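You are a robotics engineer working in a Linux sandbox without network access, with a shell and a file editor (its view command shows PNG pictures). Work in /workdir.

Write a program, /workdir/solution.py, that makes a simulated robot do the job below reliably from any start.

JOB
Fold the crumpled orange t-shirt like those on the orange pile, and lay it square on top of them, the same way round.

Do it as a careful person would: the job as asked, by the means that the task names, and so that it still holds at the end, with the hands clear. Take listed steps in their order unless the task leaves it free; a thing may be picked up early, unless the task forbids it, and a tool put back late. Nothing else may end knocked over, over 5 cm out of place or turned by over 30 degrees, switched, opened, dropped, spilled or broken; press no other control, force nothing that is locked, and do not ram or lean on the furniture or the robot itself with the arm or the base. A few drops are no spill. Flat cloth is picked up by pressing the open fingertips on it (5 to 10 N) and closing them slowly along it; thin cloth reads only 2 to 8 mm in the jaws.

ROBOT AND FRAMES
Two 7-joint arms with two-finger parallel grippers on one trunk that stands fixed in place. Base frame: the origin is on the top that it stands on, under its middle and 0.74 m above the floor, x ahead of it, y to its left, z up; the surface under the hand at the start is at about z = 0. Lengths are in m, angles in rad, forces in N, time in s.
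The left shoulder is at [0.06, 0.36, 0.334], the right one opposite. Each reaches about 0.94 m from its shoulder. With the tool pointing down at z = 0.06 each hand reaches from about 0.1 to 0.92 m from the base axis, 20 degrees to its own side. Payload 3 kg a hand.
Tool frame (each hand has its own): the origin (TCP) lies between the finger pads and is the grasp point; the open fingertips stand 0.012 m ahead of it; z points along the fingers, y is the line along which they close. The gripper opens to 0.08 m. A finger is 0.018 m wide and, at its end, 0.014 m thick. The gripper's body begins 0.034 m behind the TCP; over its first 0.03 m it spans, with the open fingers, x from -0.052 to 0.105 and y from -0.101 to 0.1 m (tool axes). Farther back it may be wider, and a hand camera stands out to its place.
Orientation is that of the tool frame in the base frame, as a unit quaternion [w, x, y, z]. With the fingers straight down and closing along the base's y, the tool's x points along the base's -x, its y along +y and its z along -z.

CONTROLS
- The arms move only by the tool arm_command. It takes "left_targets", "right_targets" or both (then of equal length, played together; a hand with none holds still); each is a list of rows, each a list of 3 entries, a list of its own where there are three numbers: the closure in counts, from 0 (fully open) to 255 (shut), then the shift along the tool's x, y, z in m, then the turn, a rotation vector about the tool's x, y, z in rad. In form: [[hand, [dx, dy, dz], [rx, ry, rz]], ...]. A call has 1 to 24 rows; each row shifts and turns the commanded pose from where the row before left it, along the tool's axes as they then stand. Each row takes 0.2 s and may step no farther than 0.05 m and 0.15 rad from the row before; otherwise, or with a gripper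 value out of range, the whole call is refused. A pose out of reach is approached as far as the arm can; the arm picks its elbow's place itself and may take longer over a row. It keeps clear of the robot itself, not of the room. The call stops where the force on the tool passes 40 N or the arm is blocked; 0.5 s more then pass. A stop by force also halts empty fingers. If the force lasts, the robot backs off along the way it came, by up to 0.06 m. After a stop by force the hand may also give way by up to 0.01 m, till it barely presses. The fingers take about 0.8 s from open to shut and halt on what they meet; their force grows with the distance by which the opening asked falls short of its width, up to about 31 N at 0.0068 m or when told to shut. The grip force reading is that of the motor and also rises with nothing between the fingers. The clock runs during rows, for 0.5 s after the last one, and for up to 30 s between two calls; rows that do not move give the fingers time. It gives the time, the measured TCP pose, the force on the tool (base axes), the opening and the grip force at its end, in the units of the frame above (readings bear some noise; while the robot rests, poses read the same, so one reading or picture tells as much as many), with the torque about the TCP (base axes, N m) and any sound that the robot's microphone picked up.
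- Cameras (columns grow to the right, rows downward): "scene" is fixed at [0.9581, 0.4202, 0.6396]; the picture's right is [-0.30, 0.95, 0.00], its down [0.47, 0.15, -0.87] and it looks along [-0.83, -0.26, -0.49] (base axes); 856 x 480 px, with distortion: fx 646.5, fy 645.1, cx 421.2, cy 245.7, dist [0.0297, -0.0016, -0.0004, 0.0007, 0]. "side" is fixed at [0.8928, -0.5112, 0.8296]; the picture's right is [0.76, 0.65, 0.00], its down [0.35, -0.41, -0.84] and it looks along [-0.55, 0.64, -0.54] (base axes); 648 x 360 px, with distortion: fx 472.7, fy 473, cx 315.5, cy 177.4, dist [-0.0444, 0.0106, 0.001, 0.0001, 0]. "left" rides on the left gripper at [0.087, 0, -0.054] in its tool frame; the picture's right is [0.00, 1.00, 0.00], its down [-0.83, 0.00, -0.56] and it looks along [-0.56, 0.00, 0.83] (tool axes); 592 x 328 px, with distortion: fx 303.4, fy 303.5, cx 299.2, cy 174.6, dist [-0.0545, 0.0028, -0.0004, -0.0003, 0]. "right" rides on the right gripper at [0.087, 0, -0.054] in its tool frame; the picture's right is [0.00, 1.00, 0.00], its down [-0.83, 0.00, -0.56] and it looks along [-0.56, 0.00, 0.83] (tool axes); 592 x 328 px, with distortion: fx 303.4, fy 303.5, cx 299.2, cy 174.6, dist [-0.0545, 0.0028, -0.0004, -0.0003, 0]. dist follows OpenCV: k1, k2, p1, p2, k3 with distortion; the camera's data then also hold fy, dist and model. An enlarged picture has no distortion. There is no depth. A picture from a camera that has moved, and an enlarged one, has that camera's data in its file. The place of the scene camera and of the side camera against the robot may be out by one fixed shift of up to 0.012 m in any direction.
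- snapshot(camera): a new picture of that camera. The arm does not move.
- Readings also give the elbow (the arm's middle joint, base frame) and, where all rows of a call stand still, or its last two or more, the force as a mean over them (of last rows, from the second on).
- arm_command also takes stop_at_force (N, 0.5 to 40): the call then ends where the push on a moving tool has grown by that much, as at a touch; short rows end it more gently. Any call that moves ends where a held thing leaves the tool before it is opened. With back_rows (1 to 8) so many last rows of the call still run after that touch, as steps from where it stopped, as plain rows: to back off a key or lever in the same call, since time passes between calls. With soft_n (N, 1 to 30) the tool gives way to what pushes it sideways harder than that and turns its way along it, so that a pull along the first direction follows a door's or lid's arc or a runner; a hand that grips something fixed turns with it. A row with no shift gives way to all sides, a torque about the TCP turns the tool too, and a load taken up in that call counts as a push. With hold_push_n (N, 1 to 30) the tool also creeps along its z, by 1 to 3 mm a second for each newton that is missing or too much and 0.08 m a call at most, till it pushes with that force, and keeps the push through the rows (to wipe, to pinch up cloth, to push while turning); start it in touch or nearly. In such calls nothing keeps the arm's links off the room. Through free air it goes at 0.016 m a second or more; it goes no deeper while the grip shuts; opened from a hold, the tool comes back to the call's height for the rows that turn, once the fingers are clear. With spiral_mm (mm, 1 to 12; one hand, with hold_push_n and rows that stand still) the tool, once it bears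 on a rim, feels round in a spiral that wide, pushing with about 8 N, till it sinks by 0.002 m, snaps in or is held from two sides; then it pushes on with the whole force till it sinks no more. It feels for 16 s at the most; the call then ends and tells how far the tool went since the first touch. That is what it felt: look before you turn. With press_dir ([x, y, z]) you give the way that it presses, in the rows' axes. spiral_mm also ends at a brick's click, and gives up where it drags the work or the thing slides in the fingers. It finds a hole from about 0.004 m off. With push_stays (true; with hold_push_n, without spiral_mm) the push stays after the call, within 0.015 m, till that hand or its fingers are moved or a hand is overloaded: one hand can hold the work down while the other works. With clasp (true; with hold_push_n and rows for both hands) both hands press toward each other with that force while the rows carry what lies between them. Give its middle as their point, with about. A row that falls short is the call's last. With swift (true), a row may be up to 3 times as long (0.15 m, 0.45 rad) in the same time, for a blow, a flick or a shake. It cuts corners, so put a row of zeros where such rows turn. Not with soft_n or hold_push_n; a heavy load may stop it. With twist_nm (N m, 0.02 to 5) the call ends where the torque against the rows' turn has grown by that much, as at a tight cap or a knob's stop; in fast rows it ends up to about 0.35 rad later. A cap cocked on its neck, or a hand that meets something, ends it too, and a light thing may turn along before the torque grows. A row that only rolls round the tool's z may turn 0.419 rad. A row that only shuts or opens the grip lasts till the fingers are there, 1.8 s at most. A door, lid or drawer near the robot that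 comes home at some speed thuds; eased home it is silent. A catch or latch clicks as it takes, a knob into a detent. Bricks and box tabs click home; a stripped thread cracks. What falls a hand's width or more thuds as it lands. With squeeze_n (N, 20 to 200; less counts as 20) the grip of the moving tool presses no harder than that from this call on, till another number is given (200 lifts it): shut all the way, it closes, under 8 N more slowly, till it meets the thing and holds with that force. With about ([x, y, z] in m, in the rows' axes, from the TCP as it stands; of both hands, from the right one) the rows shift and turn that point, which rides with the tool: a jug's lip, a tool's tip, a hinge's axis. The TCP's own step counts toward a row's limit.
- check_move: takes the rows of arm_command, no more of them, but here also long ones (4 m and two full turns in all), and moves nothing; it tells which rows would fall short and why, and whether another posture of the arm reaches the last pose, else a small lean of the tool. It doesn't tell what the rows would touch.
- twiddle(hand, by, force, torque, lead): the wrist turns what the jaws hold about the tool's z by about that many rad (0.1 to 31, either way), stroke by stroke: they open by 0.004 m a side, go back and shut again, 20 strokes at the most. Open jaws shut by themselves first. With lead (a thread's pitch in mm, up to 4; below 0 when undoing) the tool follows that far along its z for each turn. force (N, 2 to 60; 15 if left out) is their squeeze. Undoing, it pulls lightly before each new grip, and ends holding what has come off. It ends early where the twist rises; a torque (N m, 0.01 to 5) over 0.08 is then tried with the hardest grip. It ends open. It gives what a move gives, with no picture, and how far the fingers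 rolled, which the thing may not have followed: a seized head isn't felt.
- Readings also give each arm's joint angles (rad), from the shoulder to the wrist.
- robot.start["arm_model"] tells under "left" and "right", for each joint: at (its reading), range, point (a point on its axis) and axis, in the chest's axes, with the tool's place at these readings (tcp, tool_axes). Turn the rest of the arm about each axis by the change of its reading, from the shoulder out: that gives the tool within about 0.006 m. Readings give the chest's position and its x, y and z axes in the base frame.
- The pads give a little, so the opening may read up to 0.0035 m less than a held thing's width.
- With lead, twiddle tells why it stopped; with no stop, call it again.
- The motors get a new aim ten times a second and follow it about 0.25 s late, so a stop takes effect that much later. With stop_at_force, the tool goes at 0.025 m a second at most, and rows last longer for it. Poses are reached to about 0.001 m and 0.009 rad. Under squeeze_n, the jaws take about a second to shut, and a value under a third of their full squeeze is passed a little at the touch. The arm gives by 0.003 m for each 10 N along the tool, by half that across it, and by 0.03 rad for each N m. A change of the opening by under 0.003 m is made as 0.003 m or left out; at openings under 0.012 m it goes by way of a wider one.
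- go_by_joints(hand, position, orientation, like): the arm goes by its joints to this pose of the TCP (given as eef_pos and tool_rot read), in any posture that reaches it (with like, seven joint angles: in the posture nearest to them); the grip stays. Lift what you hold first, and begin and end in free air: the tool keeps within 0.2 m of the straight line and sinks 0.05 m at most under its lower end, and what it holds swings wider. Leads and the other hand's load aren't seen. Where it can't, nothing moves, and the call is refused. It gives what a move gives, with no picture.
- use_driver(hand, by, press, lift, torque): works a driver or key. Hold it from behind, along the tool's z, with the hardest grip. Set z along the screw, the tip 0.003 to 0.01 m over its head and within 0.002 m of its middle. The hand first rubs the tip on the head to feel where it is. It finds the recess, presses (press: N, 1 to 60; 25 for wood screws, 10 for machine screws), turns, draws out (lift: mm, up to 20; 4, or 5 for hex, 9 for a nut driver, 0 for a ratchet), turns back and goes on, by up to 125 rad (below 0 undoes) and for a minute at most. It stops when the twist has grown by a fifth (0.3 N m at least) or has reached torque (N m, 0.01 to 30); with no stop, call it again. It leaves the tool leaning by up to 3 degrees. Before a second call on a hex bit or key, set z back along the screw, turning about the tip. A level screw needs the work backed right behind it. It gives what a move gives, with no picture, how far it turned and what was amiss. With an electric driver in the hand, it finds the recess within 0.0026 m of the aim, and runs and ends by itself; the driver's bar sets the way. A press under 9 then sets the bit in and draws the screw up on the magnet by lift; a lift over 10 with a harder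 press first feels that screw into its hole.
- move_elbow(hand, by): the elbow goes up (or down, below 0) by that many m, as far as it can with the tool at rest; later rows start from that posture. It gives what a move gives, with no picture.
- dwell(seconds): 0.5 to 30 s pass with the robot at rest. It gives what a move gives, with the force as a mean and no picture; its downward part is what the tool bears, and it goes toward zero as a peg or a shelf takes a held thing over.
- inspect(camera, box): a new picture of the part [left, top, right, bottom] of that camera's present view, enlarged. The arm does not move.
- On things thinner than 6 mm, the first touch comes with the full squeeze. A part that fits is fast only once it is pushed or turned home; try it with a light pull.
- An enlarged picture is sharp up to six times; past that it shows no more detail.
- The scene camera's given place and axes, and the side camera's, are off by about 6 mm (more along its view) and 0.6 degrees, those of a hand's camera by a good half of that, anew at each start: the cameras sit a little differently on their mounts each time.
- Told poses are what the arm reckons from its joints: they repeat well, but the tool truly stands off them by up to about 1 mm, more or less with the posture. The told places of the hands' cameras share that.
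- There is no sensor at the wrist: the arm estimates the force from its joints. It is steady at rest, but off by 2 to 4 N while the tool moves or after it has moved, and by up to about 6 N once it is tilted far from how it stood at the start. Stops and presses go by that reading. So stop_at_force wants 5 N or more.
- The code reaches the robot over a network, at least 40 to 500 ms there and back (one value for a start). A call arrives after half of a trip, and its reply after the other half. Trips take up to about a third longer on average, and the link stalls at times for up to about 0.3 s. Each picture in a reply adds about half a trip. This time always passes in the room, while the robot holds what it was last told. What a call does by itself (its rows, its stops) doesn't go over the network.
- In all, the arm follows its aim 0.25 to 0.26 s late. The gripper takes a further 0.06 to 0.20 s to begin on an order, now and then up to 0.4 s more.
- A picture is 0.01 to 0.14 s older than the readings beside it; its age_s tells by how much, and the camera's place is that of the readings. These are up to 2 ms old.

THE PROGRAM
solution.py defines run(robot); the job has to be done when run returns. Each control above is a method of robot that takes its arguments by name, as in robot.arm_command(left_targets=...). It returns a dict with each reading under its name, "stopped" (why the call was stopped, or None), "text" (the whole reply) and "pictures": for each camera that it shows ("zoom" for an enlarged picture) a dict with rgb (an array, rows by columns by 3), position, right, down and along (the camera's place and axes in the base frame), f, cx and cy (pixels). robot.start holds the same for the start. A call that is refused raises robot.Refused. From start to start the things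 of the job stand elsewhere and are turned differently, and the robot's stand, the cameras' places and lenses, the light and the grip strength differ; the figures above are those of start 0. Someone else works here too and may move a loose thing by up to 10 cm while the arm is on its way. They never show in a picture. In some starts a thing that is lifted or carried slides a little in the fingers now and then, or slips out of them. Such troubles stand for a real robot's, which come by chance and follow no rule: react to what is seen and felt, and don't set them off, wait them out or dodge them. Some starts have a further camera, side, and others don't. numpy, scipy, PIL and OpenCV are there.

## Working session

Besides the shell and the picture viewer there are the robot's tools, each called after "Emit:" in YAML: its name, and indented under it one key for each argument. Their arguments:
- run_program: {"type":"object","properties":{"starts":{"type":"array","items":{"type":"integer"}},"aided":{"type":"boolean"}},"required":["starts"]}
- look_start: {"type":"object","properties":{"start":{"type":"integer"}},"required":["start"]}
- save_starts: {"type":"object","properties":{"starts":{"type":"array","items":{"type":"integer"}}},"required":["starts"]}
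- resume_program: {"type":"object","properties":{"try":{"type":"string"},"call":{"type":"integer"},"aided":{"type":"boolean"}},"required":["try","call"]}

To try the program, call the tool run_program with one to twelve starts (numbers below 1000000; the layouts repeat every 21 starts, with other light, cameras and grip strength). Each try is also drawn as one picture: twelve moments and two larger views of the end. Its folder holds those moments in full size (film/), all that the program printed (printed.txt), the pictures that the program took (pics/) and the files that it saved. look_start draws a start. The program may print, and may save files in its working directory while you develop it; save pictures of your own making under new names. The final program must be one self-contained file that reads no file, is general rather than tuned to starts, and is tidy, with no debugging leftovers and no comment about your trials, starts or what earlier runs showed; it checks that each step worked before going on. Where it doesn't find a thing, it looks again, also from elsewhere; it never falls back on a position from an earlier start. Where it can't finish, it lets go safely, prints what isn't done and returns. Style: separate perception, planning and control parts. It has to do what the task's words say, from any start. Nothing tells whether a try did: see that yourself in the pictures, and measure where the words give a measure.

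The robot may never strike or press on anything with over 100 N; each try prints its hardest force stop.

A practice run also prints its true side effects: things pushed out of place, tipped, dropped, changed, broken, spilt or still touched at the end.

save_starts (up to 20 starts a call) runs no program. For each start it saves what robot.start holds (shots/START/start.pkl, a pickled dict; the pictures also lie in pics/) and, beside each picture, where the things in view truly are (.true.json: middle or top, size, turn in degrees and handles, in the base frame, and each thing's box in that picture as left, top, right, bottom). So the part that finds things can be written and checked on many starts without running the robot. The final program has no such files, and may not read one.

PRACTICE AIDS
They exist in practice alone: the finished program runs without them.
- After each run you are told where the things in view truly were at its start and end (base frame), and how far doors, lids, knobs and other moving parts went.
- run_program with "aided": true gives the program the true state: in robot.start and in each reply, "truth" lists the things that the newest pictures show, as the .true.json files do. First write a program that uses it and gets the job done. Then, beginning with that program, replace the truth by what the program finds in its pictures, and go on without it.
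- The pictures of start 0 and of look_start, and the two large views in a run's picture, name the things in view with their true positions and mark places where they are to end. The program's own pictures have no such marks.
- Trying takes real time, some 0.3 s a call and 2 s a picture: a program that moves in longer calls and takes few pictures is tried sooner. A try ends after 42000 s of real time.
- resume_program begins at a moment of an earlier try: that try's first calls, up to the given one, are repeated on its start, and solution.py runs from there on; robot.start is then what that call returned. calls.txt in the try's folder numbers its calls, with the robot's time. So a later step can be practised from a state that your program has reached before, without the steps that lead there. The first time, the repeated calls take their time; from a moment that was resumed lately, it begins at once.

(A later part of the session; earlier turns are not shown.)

```bash
cd /workdir; cat dev/lib0.py; cat dev/e3.py
```

```text
import numpy as np, cv2, time, pickle
from scipy.spatial.transform import Rotation as Rot, Slerp
SIDES=('left','right')
DOWN=np.diag([-1.,1.,-1.])
def tool(yaw=0.,pitch=0.,roll=0.):
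    """fingers down; pitch>0 tips the fingers back towards the robot; roll>0 tips them to +y; degrees"""
    return (Rot.from_euler('z',yaw,degrees=True)*Rot.from_euler('x',roll,degrees=True)*Rot.from_euler('y',pitch,degrees=True)).as_matrix()@DOWN
class Arms:
    def __init__(s,robot):
        s.robot=robot; s.state=robot.start
        s.grip={k:(0 if s.state[k+'_width']>0.04 else 255) for k in SIDES}
    def pos(s,k): return np.array(s.state[k+'_eef_pos'])
    def rot(s,k):
        q=s.state[k+'_tool_rot']; return Rot.from_quat([q[1],q[2],q[3],q[0]]).as_matrix()
    def play(s,paths,**kw):
        n=len(next(iter(paths.values())))
        for i in range(0,n,24):
            args={}
            for k,path in paths.items():
                p,R=s.pos(k),s.rot(k); rows=[]
                lim=2.98 if kw.get('swift') else 0.995
                for q,Q,g in path[i:i+24]:
                    d=R.T@(np.asarray(q)-p); w=Rot.from_matrix(R.T@Q).as_rotvec()
                    d*=min(1,0.05*lim/max(np.linalg.norm(d),1e-9)); w*=min(1,0.15*lim/max(np.linalg.norm(w),1e-9))
                    rows.append([int(g),[float(v) for v in d],[float(v) for v in w]])
                    p=p+R@d; R=R@Rot.from_rotvec(w).as_matrix(); s.grip[k]=g
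                args[k+'_targets']=rows
            s.state=s.robot.arm_command(**args,**kw)
            if s.state['stopped']:
                print('stopped:',s.state['stopped']); break
        return s.state
    def plan(s,legs,step=0.045,turn=0.14):
        """legs: list of dict side->(pos,R,grip) (None keeps); 'n': least rows; 'step'"""
        sides=[k for k in SIDES if any(k in l for l in legs)]
        cur={k:(s.pos(k),s.rot(k),s.grip[k]) for k in sides}; paths={k:[] for k in sides}
        for l in legs:
            goal={}; n=l.get('n',1)
            for k in sides:
                t=tuple(l.get(k,()))+(None,)*3
                goal[k]=tuple(c if v is None else v for c,v in zip(cur[k],t))
                n=max(n,int(np.ceil(np.linalg.norm(goal[k][0]-cur[k][0])/l.get('step',step))),int(np.ceil(Rot.from_matrix(cur[k][1].T@goal[k][1]).magnitude()/turn)))
            for k in sides:
                p,R,g=cur[k]; q,Q,h=goal[k]; w=Rot.from_matrix(R.T@Q).as_rotvec(); q=np.asarray(q,float)
                for i in range(1,n+1):
                    f=i/n; paths[k].append((p+(q-p)*f,R@Rot.from_rotvec(w*f).as_matrix(),int(round(g+(h-g)*f))))
                cur[k]=(q,Q,h)
        return paths
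    def go(s,*legs,step=0.045,**kw):
        return s.play(s.plan(legs,step,0.42 if kw.get('swift') else 0.14),**kw)
    def show(s,tag=''):
        st=s.state
        print(tag,'t=%.1f'%st['clock'],*[f"{k[0]}: p={st[k+'_eef_pos']} F={st[k+'_wrist_force']} w={st[k+'_width']} gf={st[k+'_gripper_force']}" for k in SIDES],list(st.get('pictures',{})))
        for t in st.get('truth',[]) if isinstance(st.get('truth',[]),list) else st['truth'].get('things',[]):
            if t['name']=='orange t-shirt': print('    ',{k:v for k,v in t.items() if k not in('name','box')})
def V(*a): return np.array(a,float)
import json
LOG=open('log.txt','w',buffering=1)
def project(cam,P):
    P=np.asarray(P,float)-cam['position']; z=P@cam['along']; ok=z>1e-3; z=np.where(ok,z,1e-3); x=P@cam['right']/z; y=P@cam['down']/z; r2=x*x+y*y
    s=1+cam['dist'][0]*r2+cam['dist'][1]*r2*r2 if 'dist' in cam else 1
    ok&=r2<2.0
    return np.stack([np.where(ok,cam['f']*x*s+cam['cx'],-1e3),np.where(ok,cam['f']*y*s+cam['cy'],-1e3)],-1).astype(np.float32)
def orange(rgb):
    r,g,b=np.moveaxis(cv2.GaussianBlur(rgb,(0,0),0.7).astype(np.float32)+2,-1,0)
    return ((r>1.45*g)&(r>1.9*b)&(g>0.95*b)&(r>35)).astype(np.uint8)
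def on_plane(cam,P):
    uv=project(cam,P); return cv2.remap(orange(cam['rgb']),uv[...,0],uv[...,1],cv2.INTER_NEAREST)
XS,YS=np.meshgrid(np.arange(0.08,0.8,0.002),np.arange(-0.7,0.75,0.002),indexing='ij')
def top(cam,z=0.005): return on_plane(cam,np.stack([XS,YS,XS*0+z],-1))
def blob_at(m,x,y):
    n,lab,st,ce=cv2.connectedComponentsWithStats(m); best=None
    for i in range(1,n):
        if st[i,4]<600: continue
        P=np.c_[XS[lab==i],YS[lab==i]]; d=np.linalg.norm(P-[x,y],axis=1).min()
        if best is None or d<best[0]: best=(d,P)
    return best[1]
SG={'left':1,'right':-1}; OTHER={'left':'right','right':'left'}
def run(robot):
    try: job(robot)
    except SystemExit: print('out of time')
def job(robot):
    A=Arms(robot); t0=time.time()
    def truth():
        T=A.state.get('truth',[]); T=T if isinstance(T,list) else T['things']
        for t in T:
            if t['name']=='orange t-shirt': return t
    def S(tag):
        if time.time()-t0>5000: raise SystemExit
        st=A.state; print(tag,'t=%.1f real=%.0f'%(st['clock'],time.time()-t0),*[f"{k[0]}: p={st[k+'_eef_pos']} F={st[k+'_wrist_force']} w={st[k+'_width']}" for k in SIDES],st['stopped'],'\n     ',{k:v for k,v in (truth() or {}).items() if k in('own_corners','neck','lies_open','top_z')},file=LOG)
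    def snap(c):
        r=robot.snapshot(camera=c); A.state={**A.state,**r}; return r['pictures'][c]
    def pinch(spots,others={},slow=False):
        A.go({**{k:(V(p[0],p[1],0.09),R,0) for k,(p,R) in spots.items()},**others,'step':0.11},{**{k:(V(p[0],p[1],0.021),) for k,(p,R) in spots.items()},'step':0.04},swift=True)
        A.go({**{k:() for k in spots},'n':4},{k:(None,None,255) for k in spots},hold_push_n=7); S('pinched')
        if A.state['stopped']: A.go({k:(None,None,255) for k in spots}); S('again')
    variant=VARIANT(robot); print('variant',variant,file=LOG)
    A.go(dict(left=(V(0.42,0.40,0.52),tool(0,34)),right=(V(0.42,-0.10,0.52),tool(0,34))),swift=True,step=0.1)
    pile=blob_at(top(snap('left'),0.04),0.35,0.62).mean(0); m=top(snap('right'),0.02); m[YS>pile[1]-0.14]=0; P=blob_at(m,0.35,0); c=P.mean(0)
    yc=min(0.0,pile[1]-0.45); xc=0.42; print('pile',pile,'heap',c,file=LOG)
    def watch(k): return (V(xc,yc+SG[k]*0.32,0.42),tool(-90*SG[k],-15),0)
    if variant in(0,1):
        ax=np.linalg.eigh(np.cov(P.T))[1][:,1]; ax*=-np.sign(ax[1]); s=P@ax; tip=P[s>s.max()-0.03].mean(0)-ax*0.012
        pinch({'right':(tip,tool(np.degrees(np.arctan2(-ax[1],-ax[0]))))},{'left':(V(xc,0.42,0.5),tool(-90,-15))})
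    else:
        A.go(dict(right=(V(c[0],c[1],0.12),tool(60)),left=(V(xc,0.42,0.5),tool(-90,-15))),dict(right=(V(c[0],c[1],0.045),),step=0.05),dict(right=(None,None,255)),swift=True,step=0.11); S('grabbed')
    hold='right'
    for rnd in range(2):
        free=OTHER[hold]; p=A.pos(hold); R=tool(-90*SG[hold]); y0=yc+SG[hold]*0.03
        legs=[{hold:(V(p[0],(p[1]+y0)/2,0.36),R),free:(None,None,0),'step':0.08},{hold:(V(0.38,y0,0.68),),free:watch(free),'step':0.09}]
        if variant%2: legs+=[{hold:(V(0.38,y0,z),),'step':0.14} for z in(0.56,0.68,0.56,0.68)]
        A.go(*legs,{hold:(),'n':2},swift=True); S('hung')
        if A.state[hold+'_width']<0.0005: print('lost'); return
        cam=snap(free); Xg,Zg=np.meshgrid(np.arange(0.2,0.56,0.003),np.arange(0.0,0.6,0.003)); m=on_plane(cam,np.stack([Xg,Xg*0+y0,Zg],-1)); low=Zg[m>0].min() if m.any() else 0.4
        print('low',low,file=LOG)
        if rnd: snap('side')
        A.go({hold:(V(xc,y0,0.68-low),),'step':0.08},{hold:(V(xc,y0+SG[hold]*0.27,max(0.16,0.68-low-0.2)),),'step':0.055},swift=True); S('trailed')
        m=top(snap(free)); m[(YS>pile[1]-0.13)]=0; P=blob_at(m,xc,y0+SG[hold]*0.1); s=P[:,1]*SG[free]; tip=P[s>s.max()-0.008].mean(0); inner=P[np.linalg.norm(P-tip,axis=1)<0.06].mean(0); ax=(inner-tip)/np.linalg.norm(inner-tip)
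        print('tip',tip,ax,file=LOG); span=0.68-low
        pinch({free:(tip+ax*0.022,tool(np.degrees(np.arctan2(ax[1],ax[0]))))})
        hold=free
    def stretch(d,x=0.5,z=0.56):
        A.go({k:(A.pos(k)*[1,1,0]+[0,0,0.33],) for k in SIDES},{k:(V(x,yc+SG[k]*(d/2-0.05),z),tool(-90*SG[k])) for k in SIDES},step=0.08,swift=True); S('raised')
        A.go({k:(V(x,yc+SG[k]*(d/2+0.06),z),) for k in SIDES},stop_at_force=5); S('stretched')
        d=A.pos('left')[1]-A.pos('right')[1]-0.015
        A.go(*[{k:(V(x+dx,yc+SG[k]*d/2,z+dz),) for k in SIDES} for dx,dz in((0,0),(0,-.11),(0,0),(0,-.11),(0,0))],{'left':(),'n':2},step=0.14,swift=True); S('shaken'); snap('side'); snap('scene')
        return d
    def lay(d,x1,length):
        R={k:tool(0,30)@DOWN@tool(-90*SG[k]) for k in SIDES}
        A.go({k:(V(0.68,yc+SG[k]*d/2,length-0.07),) for k in SIDES},{**{k:(V(x1+0.07,yc+SG[k]*d/2,0.08),R[k]) for k in SIDES},'step':0.06},{**{k:(V(x1,yc+SG[k]*d/2,0.04),) for k in SIDES},'step':0.04},{k:(None,None,0) for k in SIDES},step=0.08,swift=True); S('laid')
        A.go({k:(A.pos(k)+[0,0,0.12],) for k in SIDES},dict(left=(V(0.42,yc+0.2,0.60),tool(0,34)),right=(V(0.42,yc-0.2,0.60),tool(0,34))),step=0.11,swift=True); snap('left'); snap('right'); S('looked')
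    d=stretch(span-0.04); lay(d,0.27,0.42)
    C=np.array(truth()['own_corners'])
    if 0.22<np.linalg.norm(C[2]-C[3]) and abs(C[2,1]-C[3,1])<0.5:
        def aim(i):
            ax=np.mean(C[:,:2],0)-C[i,:2]; ax/=np.linalg.norm(ax); return C[i,:2]+ax*0.025,ax
        l,r=(2,3) if C[2,1]>C[3,1] else (3,2); spots={}
        for k,i in zip(SIDES,(l,r)):
            p,ax=aim(i); yaw=np.degrees(np.arctan2(ax[1],ax[0])); mid=-45*SG[k]; spots[k]=(p,tool((yaw-mid+90)%180-90+mid))
        pinch(spots); d=stretch(0.56); lay(d,0.27,0.42); C=np.array(truth()['own_corners'])
    l,r=(0,1) if C[0,1]>C[1,1] else (1,0)
    if np.linalg.norm(C[0]-C[1])<0.2: print('hem too close'); return
    pinch({k:(C[i,:2]+[-0.018,-SG[k]*0.018],tool(-45*SG[k]+90*SG[k]*(variant%2))) for k,i in zip(SIDES,(l,r))})
    d=stretch(0.33); lay(d,0.2,0.49)
    for k in SIDES: robot.inspect(camera=k,box=[150,20,450,300])
def VARIANT(robot): return int(round(robot.start['right_eef_pos'][0]*1e4))%4
```

```bash
cd /workdir; cat dev/kin.py dev/geo.py dev/sheet.py dev/runlocal.py
```

```text
import numpy as np
from scipy.spatial.transform import Rotation as Rot
A=[0,0,0,0.0825,-0.0825,0,0.088]; D=[0.334,0,0.316,0,0.384,0,0.207]; AL=np.array([0,-1,1,1,-1,1,1])*np.pi/2
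LO=np.array([-2.862,-1.728,-2.862,-3.037,-2.862,0.0175,-2.862]); HI=np.array([2.862,1.728,2.862,-0.105,2.862,3.7175,2.862])
BASE={'left':np.array([0.06,0.36,0]),'right':np.array([0.06,-0.36,0])}
CA,SA=np.cos(AL),np.sin(AL)
END=Rot.from_euler('z',-np.pi/4+np.pi).as_matrix()
def fk(side,q):
    R=np.eye(3);p=BASE[side].copy();P=np.empty((7,3));Z=np.empty((7,3))
    c,s=np.cos(q),np.sin(q)
    for i in range(7):
        p=p+R@np.array([A[i],-SA[i]*D[i],CA[i]*D[i]])
        R=R@np.array([[c[i],-s[i],0],[s[i]*CA[i],c[i]*CA[i],-SA[i]],[s[i]*SA[i],c[i]*SA[i],CA[i]]])
        P[i]=p;Z[i]=R[:,2]
    return p,R@END,P,Z
def logR(M):
    v=np.array([M[2,1]-M[1,2],M[0,2]-M[2,0],M[1,0]-M[0,1]])/2; s=np.linalg.norm(v); c=(np.trace(M)-1)/2
    if s<1e-6: return v if c>0 else Rot.from_matrix(M).as_rotvec()
    return v/s*np.arctan2(s,c)
Q0=np.array([0,-0.2,0,-2.2,0,2.0,0.785])
def ik(side,pos,R,q=None,iters=60,null=0.02):
    if q is None:
        q=Q0.copy(); d=pos-BASE[side]; q[0]=np.arctan2(d[1],d[0])
    q=q.copy()
    for it in range(iters):
        p,Rq,P,Z=fk(side,q); e=np.r_[pos-p,0.3*logR(R@Rq.T)]
        if it and np.abs(e).max()<3e-4: break
        J=np.vstack([np.cross(Z,p-P).T,0.3*Z.T])
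        W=np.ones(7)
        for _ in range(2):
            Jw=J*W; G=W[:,None]*Jw.T@np.linalg.inv(Jw@Jw.T+2e-4*np.eye(6))
            n=np.linalg.norm(e); g=np.zeros(7); g[2]=-q[2]*null; g[4]=-q[4]*null*0.3
            g+=0.3*(np.maximum(0,LO+0.25-q)-np.maximum(0,q-HI+0.25))
            dq=G@(e*min(1,0.08/max(n,1e-9))); dq+=(g-G@(J@g))*W
            hit=((q+dq<LO)|(q+dq>HI))&(W>0.5)
            if not hit.any(): break
            W[hit]=1e-3
        q=np.clip(q+dq*min(1,0.4/max(np.abs(dq).max(),1e-9)),LO,HI)
    p,Rq,P,Z=fk(side,q)
    return q,np.linalg.norm(pos-p),np.linalg.norm(logR(R@Rq.T))
def capsules(side,q):
    p,R,P,Z=fk(side,q); T=lambda *v:p+R@np.array(v)
    b=BASE[side]
    return [(b+[-0.02,0,0.0],b+[0,0,0.14],0.085),(b+[0,0,0.14],P[0],0.065),(P[0]-0.06*Z[1],P[0]+0.06*Z[1],0.065),(P[0],P[2],0.062),(P[3]-0.055*Z[3],P[3]+0.055*Z[3],0.06),
            (P[3]+0.0825*np.cross(Z[4],Z[3])*0,P[4],0.058),(P[4]-0.0*Z[5],P[4]+0.07*Z[5],0.055),(P[4],T(0,0,-0.207),0.05),(T(0,0,-0.25),T(0,0,-0.11),0.05),
            (T(0,-0.072,-0.066),T(0,0.072,-0.066),0.034),(T(0.03,0,-0.075),T(0.09,0,-0.056),0.02),(T(-0.04,0,-0.06),T(-0.04,0,-0.125),0.018)]
def segdist(a,b,c,d):
    u,v,w=b-a,d-c,a-c; uu,uv,vv,uw,vw=(u*u).sum(-1),(u*v).sum(-1),(v*v).sum(-1),(u*w).sum(-1),(v*w).sum(-1)
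    s=np.clip((uv*vw-vv*uw)/(uu*vv-uv*uv+1e-12),0,1); t=np.clip((uv*s+vw)/(vv+1e-12),0,1); s=np.clip((uv*t-uw)/(uu+1e-12),0,1)
    return np.linalg.norm(w+s[...,None]*u-t[...,None]*v,axis=-1)
POLE=[(np.array([0,0,0.]),np.array([0,0,0.1]),0.055),(np.array([0,0,0.1]),np.array([-0.12,0,0.9]),0.025)]
def gap(C1,C2):
    a,b,r=map(np.array,zip(*C1)); c,d,s=map(np.array,zip(*C2))
    G=segdist(a[:,None],b[:,None],c[None],d[None])-r[:,None]-s[None]
    i=np.unravel_index(G.argmin(),G.shape); return G[i],(int(i[0]),int(i[1]))
def clearance(ql,qr):
    L,R=capsules('left',ql),capsules('right',qr)
    return min([gap(L,R)+('LR',),gap(L[6:],L[:3]+POLE)+('Lself',),gap(R[6:],R[:3]+POLE)+('Rself',)],key=lambda t:t[0])
import numpy as np, cv2, json, pickle, glob
def project(cam,P):
    P=np.asarray(P,float)-np.asarray(cam['position'])
    x=P@np.asarray(cam['right']);y=P@np.asarray(cam['down']);z=P@np.asarray(cam['along'])
    ok=z>1e-3; z=np.where(ok,z,1e-3)
    x=x/z;y=y/z
    r2=x*x+y*y
    if cam.get('dist') is not None:
        k1,k2,p1,p2,k3=cam['dist']
        s=1+k1*r2+k2*r2**2+k3*r2**3
        x,y=x*s+2*p1*x*y+p2*(r2+2*x*x),y*s+p1*(r2+2*y*y)+2*p2*x*y
    u=cam['f']*x+cam['cx'];v=cam.get('fy',cam['f'])*y+cam['cy']
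    ok&=r2<2.5
    return np.stack([np.where(ok,u,-1e4),np.where(ok,v,-1e4)],-1)
def ortho(cam,x0,x1,y0,y1,res=0.002,z=0.0):
    xs=np.arange(x1,x0,-res);ys=np.arange(y1,y0,-res)
    X,Y=np.meshgrid(xs,ys,indexing='ij')
    uv=project(cam,np.stack([X,Y,np.full_like(X,z)],-1)).astype(np.float32)
    return cv2.remap(cam['rgb'],uv[...,0],uv[...,1],cv2.INTER_LINEAR)
def grid(im,x0,x1,y0,y1,res=0.002,step=0.1):
    im=im.copy()
    for x in np.arange(np.ceil(x0/step)*step,x1,step):
        r=int(round((x1-x)/res)); im[r:r+1,::4]=(255,255,0); cv2.putText(im,f'{x:.1f}',(2,r-2),0,0.4,(255,255,0),1)
    for y in np.arange(np.ceil(y0/step)*step,y1,step):
        c=int(round((y1-y)/res)); im[::4,c:c+1]=(255,255,0); cv2.putText(im,f'{y:.1f}',(c+2,12),0,0.4,(255,255,0),1)
    return im
def load(path):
    cam=json.load(open(path[:-4]+'.json')); cam['rgb']=cv2.imread(path)[:,:,::-1].copy(); return cam
import sys,glob,cv2,numpy as np,os
def sheet(files,out='/workdir/pics/o.png',w=444,cols=4):
    ims=[]
    for f in files:
        i=cv2.resize(cv2.imread(f),(w,int(w*0.555)),interpolation=cv2.INTER_AREA); p=f.split('/'); cv2.putText(i,p[-3].split('start')[-1]+':'+p[-1][:-4],(3,14),0,.5,(0,255,255),1); ims.append(i)
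    ims+=[ims[0]*0]*(-len(ims)%cols); cv2.imwrite(out,np.vstack([np.hstack(ims[i:i+cols]) for i in range(0,len(ims),cols)]))
if __name__=='__main__':
    sheet([f for d in sys.argv[1:] for f in sorted(glob.glob(d+'/pics/*.png')) if not f.split('/')[-1].startswith('000')])
import sys,os,time,shutil,traceback,contextlib,importlib.util,argparse
os.environ['OMP_NUM_THREADS']=os.environ['OPENBLAS_NUM_THREADS']='1'
sys.path.insert(0,os.path.dirname(os.path.abspath(__file__)))
import mock,pickle,cv2; cv2.setNumThreads(1)
ap=argparse.ArgumentParser(); ap.add_argument('seeds',nargs='+',type=int); ap.add_argument('-f',default='/workdir/solution.py'); ap.add_argument('-k',default='{}'); ap.add_argument('-o',default='/workdir/local'); a=ap.parse_args()
src=open(a.f).read()
def one(seed):
    out=f'{a.o}/{seed}'; shutil.rmtree(out,ignore_errors=True); os.makedirs(out+'/pics'); os.chdir(out); t=time.time()
    r=mock.Robot(seed,out,**eval(a.k)); ns={'__name__':'solution'}; err=''
    with open('printed.txt','w',buffering=1) as f, contextlib.redirect_stdout(f):
        try: exec(compile(src,a.f,'exec'),ns); ns['run'](r)
        except Exception: err=traceback.format_exc()[-600:]; print(err)
    r.wait(1); r.frames.append(r.overview()); r.film(); open('warn.txt','w').write('\n'.join(r.warn)); pickle.dump((r.c.x,r.frames),open('end.pkl','wb'))
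    last=open('printed.txt').read().strip().split('\n')[-1][:100]
    print(seed,'sim %.0fs busy %.0fs real %.0fs'%(r.t,getattr(r,'busy',0),time.time()-t),r.verdict(),'warn',len(r.warn),'|',last,err,flush=True)
if len(a.seeds)==1: one(a.seeds[0])
else:
    import multiprocessing as mp
    with mp.Pool(2) as p: list(p.imap_unordered(one,a.seeds))
```

```bash
cd /workdir; cat dev/jit.py | head -150; cat dev/cloth.py
```

```text
"""Tiny Python-subset -> x86-64 (AVX) compiler. Types: i (int64), f (4 x float32; scalars are broadcast); arrays V (float32 x4), F, I."""
import ast, inspect, textwrap, struct, mmap, ctypes, collections, numpy as np
IT=[0,1,2,11,10]; IL=[3,5,6,7,8,9,12,13,14,15]; XL=list(range(7,16))
def jit(fn):
    tree=ast.parse(textwrap.dedent(inspect.getsource(fn))).body[0]; G=fn.__globals__
    types={a.arg:a.annotation.value for a in tree.args.args}; args=list(types)
    def ty(e):
        if isinstance(e,ast.Constant): return 'i' if isinstance(e.value,int) else 'f'
        if isinstance(e,ast.Name): return types[e.id]
        if isinstance(e,ast.BinOp):
            a,b=ty(e.left),ty(e.right); assert a==b,(ast.unparse(e),a,b); return a
        if isinstance(e,ast.UnaryOp): return ty(e.operand)
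        if isinstance(e,ast.Subscript): return 'i' if types[e.value.id]=='I' else 'f'
        if isinstance(e,ast.Call): return 'i' if e.func.id=='toi' else ty(e.args[0]) if e.func.id in('min','max') else 'f'
    use=collections.Counter()
    def scan(n,w):
        if isinstance(n,ast.For): types[n.target.id]='i'; w*=5
        if isinstance(n,ast.While): w*=5
        if isinstance(n,ast.Assign) and isinstance(n.targets[0],ast.Name):
            t=ty(n.value); assert types.setdefault(n.targets[0].id,t)==t,ast.unparse(n)
        if isinstance(n,ast.Name): use[n.id]+=w
        for c in ast.iter_child_nodes(n): scan(c,w)
    for s in tree.body: scan(s,1)
    loc={}; off=[0]; il,xl=IL[:],XL[:]
    def slot(): off[0]+=16; return ('m',4,None,0,off[0]-16)
    for n in sorted(types,key=lambda n:-use[n]):
        pool=xl if types[n]=='f' else il; loc[n]=('r',pool.pop()) if pool else slot()
    code=bytearray(); consts={}; labels={}; fix=[]; nl=[0]
    def modrm(reg,rm):
        if rm[0]=='r': return bytes([0xC0|(reg&7)<<3|rm[1]&7]),0,rm[1]>>3
        _,b,i,s,d=rm; i_=4 if i is None else i
        return bytes([0x80|(reg&7)<<3|4,s<<6|(i_&7)<<3|b&7])+struct.pack('<i',d),i_>>3,b>>3
    def op(opc,reg,rm,w=1,imm=b''):
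        m,X,B=modrm(reg,rm); code.extend(bytes([0x40|w<<3|(reg>>3)<<2|X<<1|B])+bytes(opc)+m+imm)
    def vex(opc,reg,v,rm,mp=1,pp=0,w=0,imm=None):
        m,X,B=modrm(reg,rm); code.extend(bytes([0xC4,(1-(reg>>3))<<7|(1-X)<<6|(1-B)<<5|mp,w<<7|(15-v)<<3|pp,opc])+m+(b'' if imm is None else bytes([imm])))
    def const(bits):
        if bits not in consts: consts[bits]=slot()
        return consts[bits]
    def label(): nl[0]+=1; return nl[0]
    def jump(cc,l):
        code.extend(b'\xE9' if cc is None else bytes([0x0F,0x80|cc])); fix.append((len(code),l)); code.extend(b'\0'*4)
    def mark(l): labels[l]=len(code)
    def imov(d,s):
        if d==s: return
        if d[0]=='r': op([0x8B],d[1],s)
        else: op([0x89],s[1],d)
    def ireg(e,k):
        o=iv(e,k)
        if o[0]!='r': imov(('r',IT[k]),o); o=('r',IT[k])
        return o[1]
    def addr(e,k):
        t=types[e.value.id]; idx=e.slice; d=0
        if isinstance(idx,ast.BinOp) and isinstance(idx.op,ast.Add) and isinstance(idx.right,ast.Constant): d=idx.right.value; idx=idx.left
        i=ireg(idx,k)
        if t=='V': op([0x8D],IT[k],('m',i,i,0,0)); i=IT[k]
        return ('m',ireg(e.value,k+1),i,3 if t=='V' else 2,d*(16 if t=='V' else 4))
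    xd=[0]
    def iv(e,k):
        T=('r',IT[k])
        if isinstance(e,ast.Name): return loc[e.id]
        if isinstance(e,ast.Constant): op([0xC7],0,T,imm=struct.pack('<i',e.value)); return T
        if isinstance(e,ast.UnaryOp): imov(T,iv(e.operand,k)); op([0xF7],3,T); return T
        if isinstance(e,ast.Subscript): op([0x63],T[1],addr(e,k)); return T
        if isinstance(e,ast.Call):
            if e.func.id=='toi': d=xd[0]; vex(0x08,d,0,fv(e.args[0],d,k),3,1,imm=9); vex(0x2C,T[1],0,('r',d),1,2,1); return T
            imov(T,iv(e.args[0],k)); b=iv(e.args[1],k+1); op([0x3B],T[1],b); op([0x0F,0x4F if e.func.id=='min' else 0x4C],T[1],b); return T
        imov(T,iv(e.left,k)); o=type(e.op)
        if o in(ast.LShift,ast.RShift): op([0xC1],4 if o is ast.LShift else 7,T,imm=bytes([e.right.value])); return T
        op({ast.Add:[3],ast.Sub:[0x2B],ast.Mult:[0x0F,0xAF],ast.BitAnd:[0x23],ast.BitXor:[0x33],ast.BitOr:[0x0B]}[o],T[1],iv(e.right,k+1)); return T
    def freg(e,d,k):
        o=fv(e,d,k)
        if o[0]!='r': vex(0x10,d,0,o); return d
        return o[1]
    def fv(e,d,k=0):
        assert d<7,ast.unparse(e); T=('r',d); xd[0]=d
        if isinstance(e,ast.Name): assert types[e.id]=='f',e.id; return loc[e.id]
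        if isinstance(e,ast.Constant): return const(struct.pack('<f',e.value))
        if isinstance(e,ast.UnaryOp): vex(0x57,d,freg(e.operand,d,k),const(b'\0\0\0\x80')); return T
        if isinstance(e,ast.Subscript):
            a=addr(e,k)
            if types[e.value.id]=='V': vex(0x10,d,0,a)
            else: vex(0x18,d,0,a,2,1)
            return T
        if isinstance(e,ast.BinOp):
            a=freg(e.left,d,k); vex({ast.Add:0x58,ast.Sub:0x5C,ast.Mult:0x59,ast.Div:0x5E}[type(e.op)],d,a,fv(e.right,d+(a==d),k)); return T
        f,A=e.func.id,e.args
        if f=='tof': i=iv(A[0],k); vex(0x57,d,d,T); vex(0x2A,d,d,i,1,2,1); vex(0x04,d,0,T,3,1,imm=0)
        elif f=='sqrt': vex(0x51,d,0,fv(A[0],d,k))
        elif f=='abs': vex(0x54,d,freg(A[0],d,k),const(b'\xff\xff\xff\x7f'))
        elif f in('min','max'): a=freg(A[0],d,k); vex(0x5D if f=='min' else 0x5F,d,a,fv(A[1],d+(a==d),k))
        elif f=='dot':
            a=freg(A[0],d,k); vex(0x59,d,a,fv(A[1],d+1,k))
            vex(0x04,d+1,0,T,3,1,imm=0x55); vex(0x04,d+2,0,T,3,1,imm=0xAA); vex(0x04,d,0,T,3,1,imm=0); vex(0x58,d,d,('r',d+1)); vex(0x58,d,d,('r',d+2)); assert d+2<7
        elif f in 'XYZW': vex(0x04,d,0,fv(A[0],d,k),3,1,imm=0x55*'XYZW'.index(f))
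        elif f=='cross':
            a=freg(A[0],d,k); b=freg(A[1],d+1,k); assert d+3<7
            vex(0x04,d+2,0,('r',b),3,1,imm=0xC9); vex(0x04,d+3,0,('r',a),3,1,imm=0xC9)
            vex(0x59,d+2,d+2,('r',a)); vex(0x59,d+3,d+3,('r',b)); vex(0x5C,d,d+2,('r',d+3)); vex(0x04,d,0,T,3,1,imm=0xC9)
        elif f=='vec':
            a=freg(A[0],d,k); vex(0x0C,d,a,fv(A[1],d+1,k),3,1,imm=2); vex(0x0C,d,d,fv(A[2],d+1,k),3,1,imm=4); vex(0x0C,d,d,const(b'\0'*4),3,1,imm=8)
        else: raise NameError(f)
        return T
    def cond(e,l,want):
        if isinstance(e,ast.BoolOp):
            if isinstance(e.op,ast.Or)==want:
                for v in e.values: cond(v,l,want)
            else:
                s=label()
                for v in e.values[:-1]: cond(v,s,not want)
                cond(e.values[-1],l,want); mark(s)
            return
        a,b,o=e.left,e.comparators[0],type(e.ops[0]); assert ty(a)==ty(b),ast.unparse(e); xd[0]=0
        if ty(a)=='i': r=ireg(a,0); op([0x3B],r,iv(b,1)); cc={ast.Lt:12,ast.GtE:13,ast.LtE:14,ast.Gt:15,ast.Eq:4,ast.NotEq:5}[o]
        else: r=freg(a,0,0); vex(0x2E,r,0,fv(b,1)); cc={ast.Lt:2,ast.GtE:3,ast.LtE:6,ast.Gt:7,ast.Eq:4,ast.NotEq:5}[o]
        jump(cc if want else cc^1,l)
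    loops=[]; end=label()
    def assign(t,v):
        xd[0]=0; assert ty(t)==ty(v),ast.unparse(v)
        if ty(v)=='i':
            r=ireg(v,0)
            if isinstance(t,ast.Name): imov(loc[t.id],('r',r))
            else: op([0x89],r,addr(t,1),w=0)
        else:
            r=freg(v,0,0); xd[0]=1
            if isinstance(t,ast.Name): vex(0x11,r,0,loc[t.id])
            else: vex(0x11,r,0,addr(t,0),1,0 if types[t.value.id]=='V' else 2)
    def block(B):
        for s in B:
            if isinstance(s,ast.Assign): assign(s.targets[0],s.value)
            elif isinstance(s,ast.AugAssign): assign(s.target,ast.BinOp(s.target,s.op,s.value))
            elif isinstance(s,ast.If):
                a,b=label(),label(); cond(s.test,a,False); block(s.body)
                if s.orelse: jump(None,b)
                mark(a); block(s.orelse); mark(b)
            elif isinstance(s,(ast.For,ast.While)):
                top,nxt,out=label(),label(),label(); F=isinstance(s,ast.For)
                if F:
                    A=s.iter.args; assign(s.target,A[0] if len(A)>1 else ast.Constant(0)); lim=slot(); imov(lim,('r',ireg(A[-1],0)))
                mark(top)
                if F: op([0x3B],ireg(s.target,0),lim); jump(13,out)
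                else: cond(s.test,out,False)
                loops.append((nxt,out)); block(s.body); loops.pop(); mark(nxt)
                if F: op([0xFF],0,loc[s.target.id])
                jump(None,top); mark(out)
            elif isinstance(s,ast.Continue): jump(None,loops[-1][0])
            elif isinstance(s,ast.Break): jump(None,loops[-1][1])
            elif isinstance(s,ast.Return): imov(('r',0),iv(s.value,0)); jump(None,end)
            else: raise SyntaxError(ast.unparse(s))
    block(tree.body); mark(end)
import numpy as np, cv2
from scipy.spatial import Delaunay
from jit import jit
@jit
def integrate(x:'V',xp:'V',v:'V',nrm:'V',w:'F',tgt:'V',n:'i',dt:'f',damp:'f',air:'f',frac:'f'):
    g=vec(0.0,0.0,-9.81)*dt
    for i in range(n):
        xp[i]=x[i]
        if w[i]>0.0:
            m=nrm[i]; u=v[i]*damp+g; s=dot(u,m)
            x[i]+=(u-m*(s*min(air*(abs(s)+0.15),0.5)))*dt
        else: x[i]+=(tgt[i]-x[i])*frac
    return 0
@jit
def stretch(x:'V',xp:'V',w:'F',E:'I',L:'F',n:'i',alpha:'f',soft:'f',visc:'f',f:'V'):
    for e in range(n):
        a=E[e+e]; b=E[e+e+1]; wa=w[a]; wb=w[b]; d=x[b]-x[a]; l=sqrt(dot(d,d))+1e-9; c=l-L[e]
        if c<0.0: c*=soft
        d=d*(c/(l*(wa+wb+alpha)))+(d-xp[b]+xp[a])*visc
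        x[a]+=d*wa; x[b]-=d*wb; f[a]+=d; f[b]-=d
    return 0
@jit
def bend(x:'V',w:'F',B:'I',K:'V',n:'i',k:'f'):
    for e in range(n):
        j=e*4; a=B[j]; b=B[j+1]; c=B[j+2]; d=B[j+3]; q=K[e]
        s=(x[a]*X(q)+x[b]*Y(q)+x[c]*Z(q)+x[d]*W(q))*k
        x[a]-=s*(X(q)*w[a]); x[b]-=s*(Y(q)*w[b]); x[c]-=s*(Z(q)*w[c]); x[d]-=s*(W(q)*w[d])
    return 0
@jit
def broad(x:'V',uv:'V',w:'F',T:'I',n:'i',nt:'i',head:'I',nxt:'I',P:'I',start:'I',cap:'i',cell:'f',r:'f',near:'f'):
    for i in range(32768): head[i]=-1
    for i in range(n):
        p=x[i]/cell; h=((toi(X(p))&31)<<10)|((toi(Y(p))&31)<<5)|(toi(Z(p))&31); nxt[i]=head[h]; head[h]=i
    m=0
    for t in range(nt):
        start[t]=m; a=T[t*3]; b=T[t*3+1]; c=T[t*3+2]; A=x[a]; e1=x[b]-A; e2=x[c]-A
        lo=(min(min(A,x[b]),x[c])-r)/cell; hi=(max(max(A,x[b]),x[c])+r)/cell
        N=cross(e1,e2); ar=sqrt(dot(N,N))+1e-12; N=N/ar; g1=cross(e2,N)/ar; g2=cross(N,e1)/ar; cu=(uv[a]+uv[b]+uv[c])/3.0; mg=-r*45.0
        for i in range(toi(X(lo)),toi(X(hi))+1):
            for j in range(toi(Y(lo)),toi(Y(hi))+1):
                for k in range(toi(Z(lo)),toi(Z(hi))+1):
                    q=head[((i&31)<<10)|((j&31)<<5)|(k&31)]
                    while q>=0:
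                        d=x[q]-A
                        if abs(dot(d,N))<r+0.002:
                            u=dot(d,g1); v=dot(d,g2)
                            if u>mg and v>mg and 1.0-u-v>mg and q!=a and q!=b and q!=c and m<cap:
                                d=uv[q]-cu
                                if dot(d,d)>near: P[m]=q; m+=1
                        q=nxt[q]
    start[nt]=m
    return m
@jit
def narrow(x:'V',xp:'V',w:'F',T:'I',nt:'i',P:'I',start:'I',th:'f',mu:'f',cap:'f'):
    for t in range(nt):
        if start[t]==start[t+1]: continue
        a=T[t*3]; b=T[t*3+1]; c=T[t*3+2]; A=x[a]; e1=x[b]-A; e2=x[c]-A
        N=cross(e1,e2); ar=1.0/(sqrt(dot(N,N))+1e-12); N=N*ar; g1=cross(e2,N)*ar; g2=cross(N,e1)*ar
        for m in range(start[t],start[t+1]):
            q=P[m]; d=x[q]-A; u=dot(d,g1); v=dot(d,g2); s=1.0-u-v
            if min(min(u,v),s)<-0.12: continue
            h=dot(d,N)
            if abs(h)>th+th: continue
            d=x[q]-x[a]*s-x[b]*u-x[c]*v; h=dot(d,N); r=d-(xp[q]-xp[a]*s-xp[b]*u-xp[c]*v); hr=dot(r,N); sg=1.0
            if h-hr<0.0: sg=-1.0
            pen=th-h*sg
            if pen<=0.0: continue
            pen=min(pen,max(0.0,-hr*sg)+cap); r=r-N*hr
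            h=sqrt(dot(r,r))+1e-12; h=min(1.0,mu*pen/h); d=(N*(pen*sg)-r*h)/(w[q]+w[a]*s*s+w[b]*u*u+w[c]*v*v+0.05)
            x[q]+=d*w[q]; x[a]-=d*(w[a]*s); x[b]-=d*(w[b]*u); x[c]-=d*(w[c]*v)
    return 0
@jit
def boxes(x:'V',xp:'V',w:'F',n:'i',B:'V',nb:'i',t:'f'):
    for b in range(nb):
        j=b*7; c=B[j]+B[j+5]*t; e0=B[j+1]; e1=B[j+2]; e2=B[j+3]; H=B[j+4]; rad=X(B[j+6]); mu=Y(B[j+6]); R2=Z(B[j+6])
        for i in range(n):
            d=x[i]-c
            if dot(d,d)>R2 or w[i]==0.0: continue
            l=vec(dot(d,e0),dot(d,e1),dot(d,e2)); o=l-max(min(l,H),-H); s=dot(o,o)
            if s>rad*rad: continue
            if s>1e-14: s=sqrt(s); o=o/s; pen=rad-s
            else:
                q=H-abs(l); pen=min(min(X(q),Y(q)),Z(q)); o=l/(abs(l)+1e-12)
                if X(q)==pen: o=o*vec(1.0,0.0,0.0)
                elif Y(q)==pen: o=o*vec(0.0,1.0,0.0)
                else: o=o*vec(0.0,0.0,1.0)
                pen+=rad
            pen=min(pen,0.0015); N=e0*X(o)+e1*Y(o)+e2*Z(o); r=x[i]-xp[i]-B[j+5]; r=r-N*dot(r,N)
            s=sqrt(dot(r,r))+1e-12; s=min(1.0,mu*pen/s); x[i]+=N*pen-r*s
    return 0
@jit
def finish(x:'V',xp:'V',v:'V',n:'i',idt:'f'):
    for i in range(n):
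        u=(x[i]-xp[i])*idt; s=sqrt(dot(u,u))+1e-9; v[i]=u*min(1.0,2.5/s)
    return 0
@jit
def normals(x:'V',T:'I',n:'i',nt:'i',N:'V'):
    for i in range(n): N[i]=0.0
    for t in range(nt):
        a=T[t*3]; b=T[t*3+1]; c=T[t*3+2]; m=cross(x[b]-x[a],x[c]-x[a]); N[a]+=m; N[b]+=m; N[c]+=m
    for i in range(n): m=N[i]; N[i]=m/(sqrt(dot(m,m))+1e-12)
    return 0
@jit
def raster(p:'V',T:'I',nt:'i',Wd:'i',Ht:'i',out:'V',ids:'I',base:'i'):
    for t in range(nt):
        A=p[T[t*3]]; B=p[T[t*3+1]]; C=p[T[t*3+2]]; lo=min(min(A,B),C); hi=max(max(A,B),C)
        if Z(lo)<=0.0: continue
        e1=B-A; e2=C-A; det=X(e1)*Y(e2)-Y(e1)*X(e2)
        if abs(det)<1e-9: continue
        for j in range(max(0,toi(Y(lo))+1),min(Ht,toi(Y(hi))+1)):
            dy=tof(j)-Y(A)
            for i in range(max(0,toi(X(lo))+1),min(Wd,toi(X(hi))+1)):
                dx=tof(i)-X(A); u=(dx*Y(e2)-dy*X(e2))/det; v=(dy*X(e1)-dx*Y(e1))/det
                if min(min(u,v),1.0-u-v)<-1e-5: continue
                z=Z(A)+Z(e1)*u+Z(e2)*v; k=j*Wd+i
                if z>Z(out[k]): out[k]=vec(u,v,z); ids[k]=t+base
    return 0
f32=lambda a:np.ascontiguousarray(a,np.float32); i32=lambda a:np.ascontiguousarray(a,np.int32)
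def v4(a): a=np.asarray(a); return f32(np.concatenate([a,np.zeros(a.shape[:-1]+(4-a.shape[-1],))],-1))
DIM=dict(hem=(0.19,0),pit=(0.19,0.31),cuff=(0.255,0.28),tip=(0.315,0.395),sh=(0.18,0.465),neck=(0.06,0.49),front=0.06,back=0.015,print_y=0.29)
def mesh(h=0.017,D=DIM):
    pts=[];index={};tris=[];side=[];uvs=[]
    def line(a,b): a,b=np.array(a,float),np.array(b,float); k=max(1,round(np.linalg.norm(b-a)/h)); return [a+(b-a)*i/k for i in range(k)]
    m=lambda p:(-p[0],p[1])
    for s in (1,-1):
        nx,ny=D['neck']; dep=D['front'] if s>0 else D['back']; k=round((2*nx+1.1*dep)/h)
        segs=[(line(m(D['hem']),D['hem']),0),(line(D['hem'],D['pit']),1),(line(D['pit'],D['cuff']),1),(line(D['cuff'],D['tip']),0),(line(D['tip'],D['sh']),1),(line(D['sh'],D['neck']),1),
              ([np.array([nx*np.cos(a),ny-dep*np.sin(a)]) if s>0 else np.array([nx*(1-2*a/np.pi),ny-dep*np.sin(a)]) for a in np.arange(k)*np.pi/k],0),
              (line(m(D['neck']),m(D['sh'])),1),(line(m(D['sh']),m(D['tip'])),1),(line(m(D['tip']),m(D['cuff'])),0),(line(m(D['cuff']),m(D['pit'])),1),(line(m(D['pit']),m(D['hem'])),1)]
        Bd=np.array([p for l,_ in segs for p in l]); seam=[bool(k or i==0) for l,k in segs for i in range(len(l))]; poly=f32(Bd*1000)
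        inn=[(x+h/2*(j%2)+s*h/4,y+(s>0)*h*0.29) for j,y in enumerate(np.arange(h*0.75,0.7,h*0.866)) for x in np.arange(-0.45,0.45,h)]
        inn=np.array([p for p in inn if cv2.pointPolygonTest(poly,(p[0]*1000,p[1]*1000),True)>h*600]); P=np.vstack([Bd,inn])
        for it in range(6):
            T=np.array([t for t in Delaunay(P).simplices if cv2.pointPolygonTest(poly,tuple(map(float,P[t].mean(0)*1000)),True)>1.0])
            if it<5:
                S=np.zeros_like(P);c=np.zeros(len(P))
                for a in range(3): np.add.at(S,T[:,a],P[T].mean(1)); np.add.at(c,T[:,a],1)
                P[len(Bd):]=(S/np.maximum(c,1)[:,None])[len(Bd):]
        ids=[]
        for i,p in enumerate(P):
            sm=i<len(Bd) and seam[i]; key=tuple(np.round(p,5))+((0,) if sm else (s,))
            if key not in index: index[key]=len(pts); pts.append([p[0],p[1],0 if sm else s])
            ids.append(index[key])
        T=np.array(ids)[T]; tris+=list(T if s>0 else T[:,::-1]); side+=[s]*len(T)
    return np.array(pts),np.array(tris),np.array(side)
class Cloth:
    def __init__(s,bendk=0.012,mu=0.5,mu_table=0.5,air=4.0,D=DIM):
        s.D=D; s.rest,T,s.side=mesh(D=D); s.T=i32(T); s.n=len(s.rest); R=s.rest[:,:2]; s.th=0.0024
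        ed={}
        for ti,t in enumerate(T):
            for k in range(3): ed.setdefault(tuple(sorted((t[k],t[(k+1)%3]))),[]).append((t[(k+2)%3],s.side[ti]))
        E=np.array(list(ed)); E=E[np.random.RandomState(0).permutation(len(E))]; s.E=i32(E); s.L=f32(np.linalg.norm(R[E[:,0]]-R[E[:,1]],axis=1)); s.E2=i32(E[::-1]); s.L2=f32(s.L[::-1])
        B=[];K=[]
        for (a,b),o in ed.items():
            if len(o)==2 and o[0][1]==o[1][1]:
                q=[a,b,o[0][0],o[1][0]]; B.append(q); K.append(np.linalg.svd(np.c_[R[q],np.ones(4)].T)[2][-1])
        p=np.random.RandomState(0).permutation(len(B)); s.B=i32(np.array(B)[p]); s.K=f32(np.array(K)[p])
        s.x=v4(s.rest*[1,1,0.0015]+[0,0,0.003]); s.xp=s.x.copy(); s.v=s.x*0; s.N=s.x*0; s.f=s.x*0; s.tgt=s.x*0; s.w=np.ones(s.n,np.float32)
        s.uv=v4(s.rest*[1,1,0.02]); s.bendk,s.mu,s.mu_table,s.air=bendk,mu,mu_table,air
        s.head=np.zeros(32768,np.int32); s.nxt=np.zeros(s.n,np.int32); s.P=np.zeros(300000,np.int32); s.start=np.zeros(len(T)+1,np.int32); s.calm=0
        s.marks={k+sg:int(np.argmin(np.linalg.norm(R-np.array(D[k])*[m,1],axis=1))) for k in('hem','tip','sh','neck','cuff','pit') for sg,m in(('+',1),('-',-1))}
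    def step(s,B,sub=10,dt=0.001):
        """B: (nb,7,4) boxes: centre, axes, half size, motion per substep, (radius, mu, reach^2)"""
        normals(s.x,s.T,s.n,len(s.T),s.N); s.f[:]=0; x,xp,w=s.x,s.xp,s.w
        vm=float(np.abs(s.v).max()); s.np=broad(x,s.uv,w,s.T,s.n,len(s.T),s.head,s.nxt,s.P,s.start,len(s.P),0.022,0.004+min(0.006,vm*0.007),0.024**2)
        for k in range(sub):
            integrate(x,xp,s.v,s.N,w,s.tgt,s.n,dt,1-1.5*dt,s.air*dt,1/(sub-k))
            bend(x,w,s.B,s.K,len(s.B),s.bendk)
            stretch(x,xp,w,s.E,s.L,len(s.L),0.05,0.25,0.01,s.f); stretch(x,xp,w,s.E2,s.L2,len(s.L),0.05,0.25,0.01,s.f)
            narrow(x,xp,w,s.T,len(s.T),s.P,s.start,s.th,s.mu,0.0001)
            boxes(x,xp,w,s.n,B,len(B),float(k+1)); finish(x,xp,s.v,s.n,1/dt)
        s.f*=0.11/s.n/dt/dt/sub
def box(c,R,H,rad,mu,move=(0,0,0)):
    return v4([c,R[:,0],R[:,1],R[:,2],H,move,[rad,mu,(np.linalg.norm(H)+rad)**2]])
```

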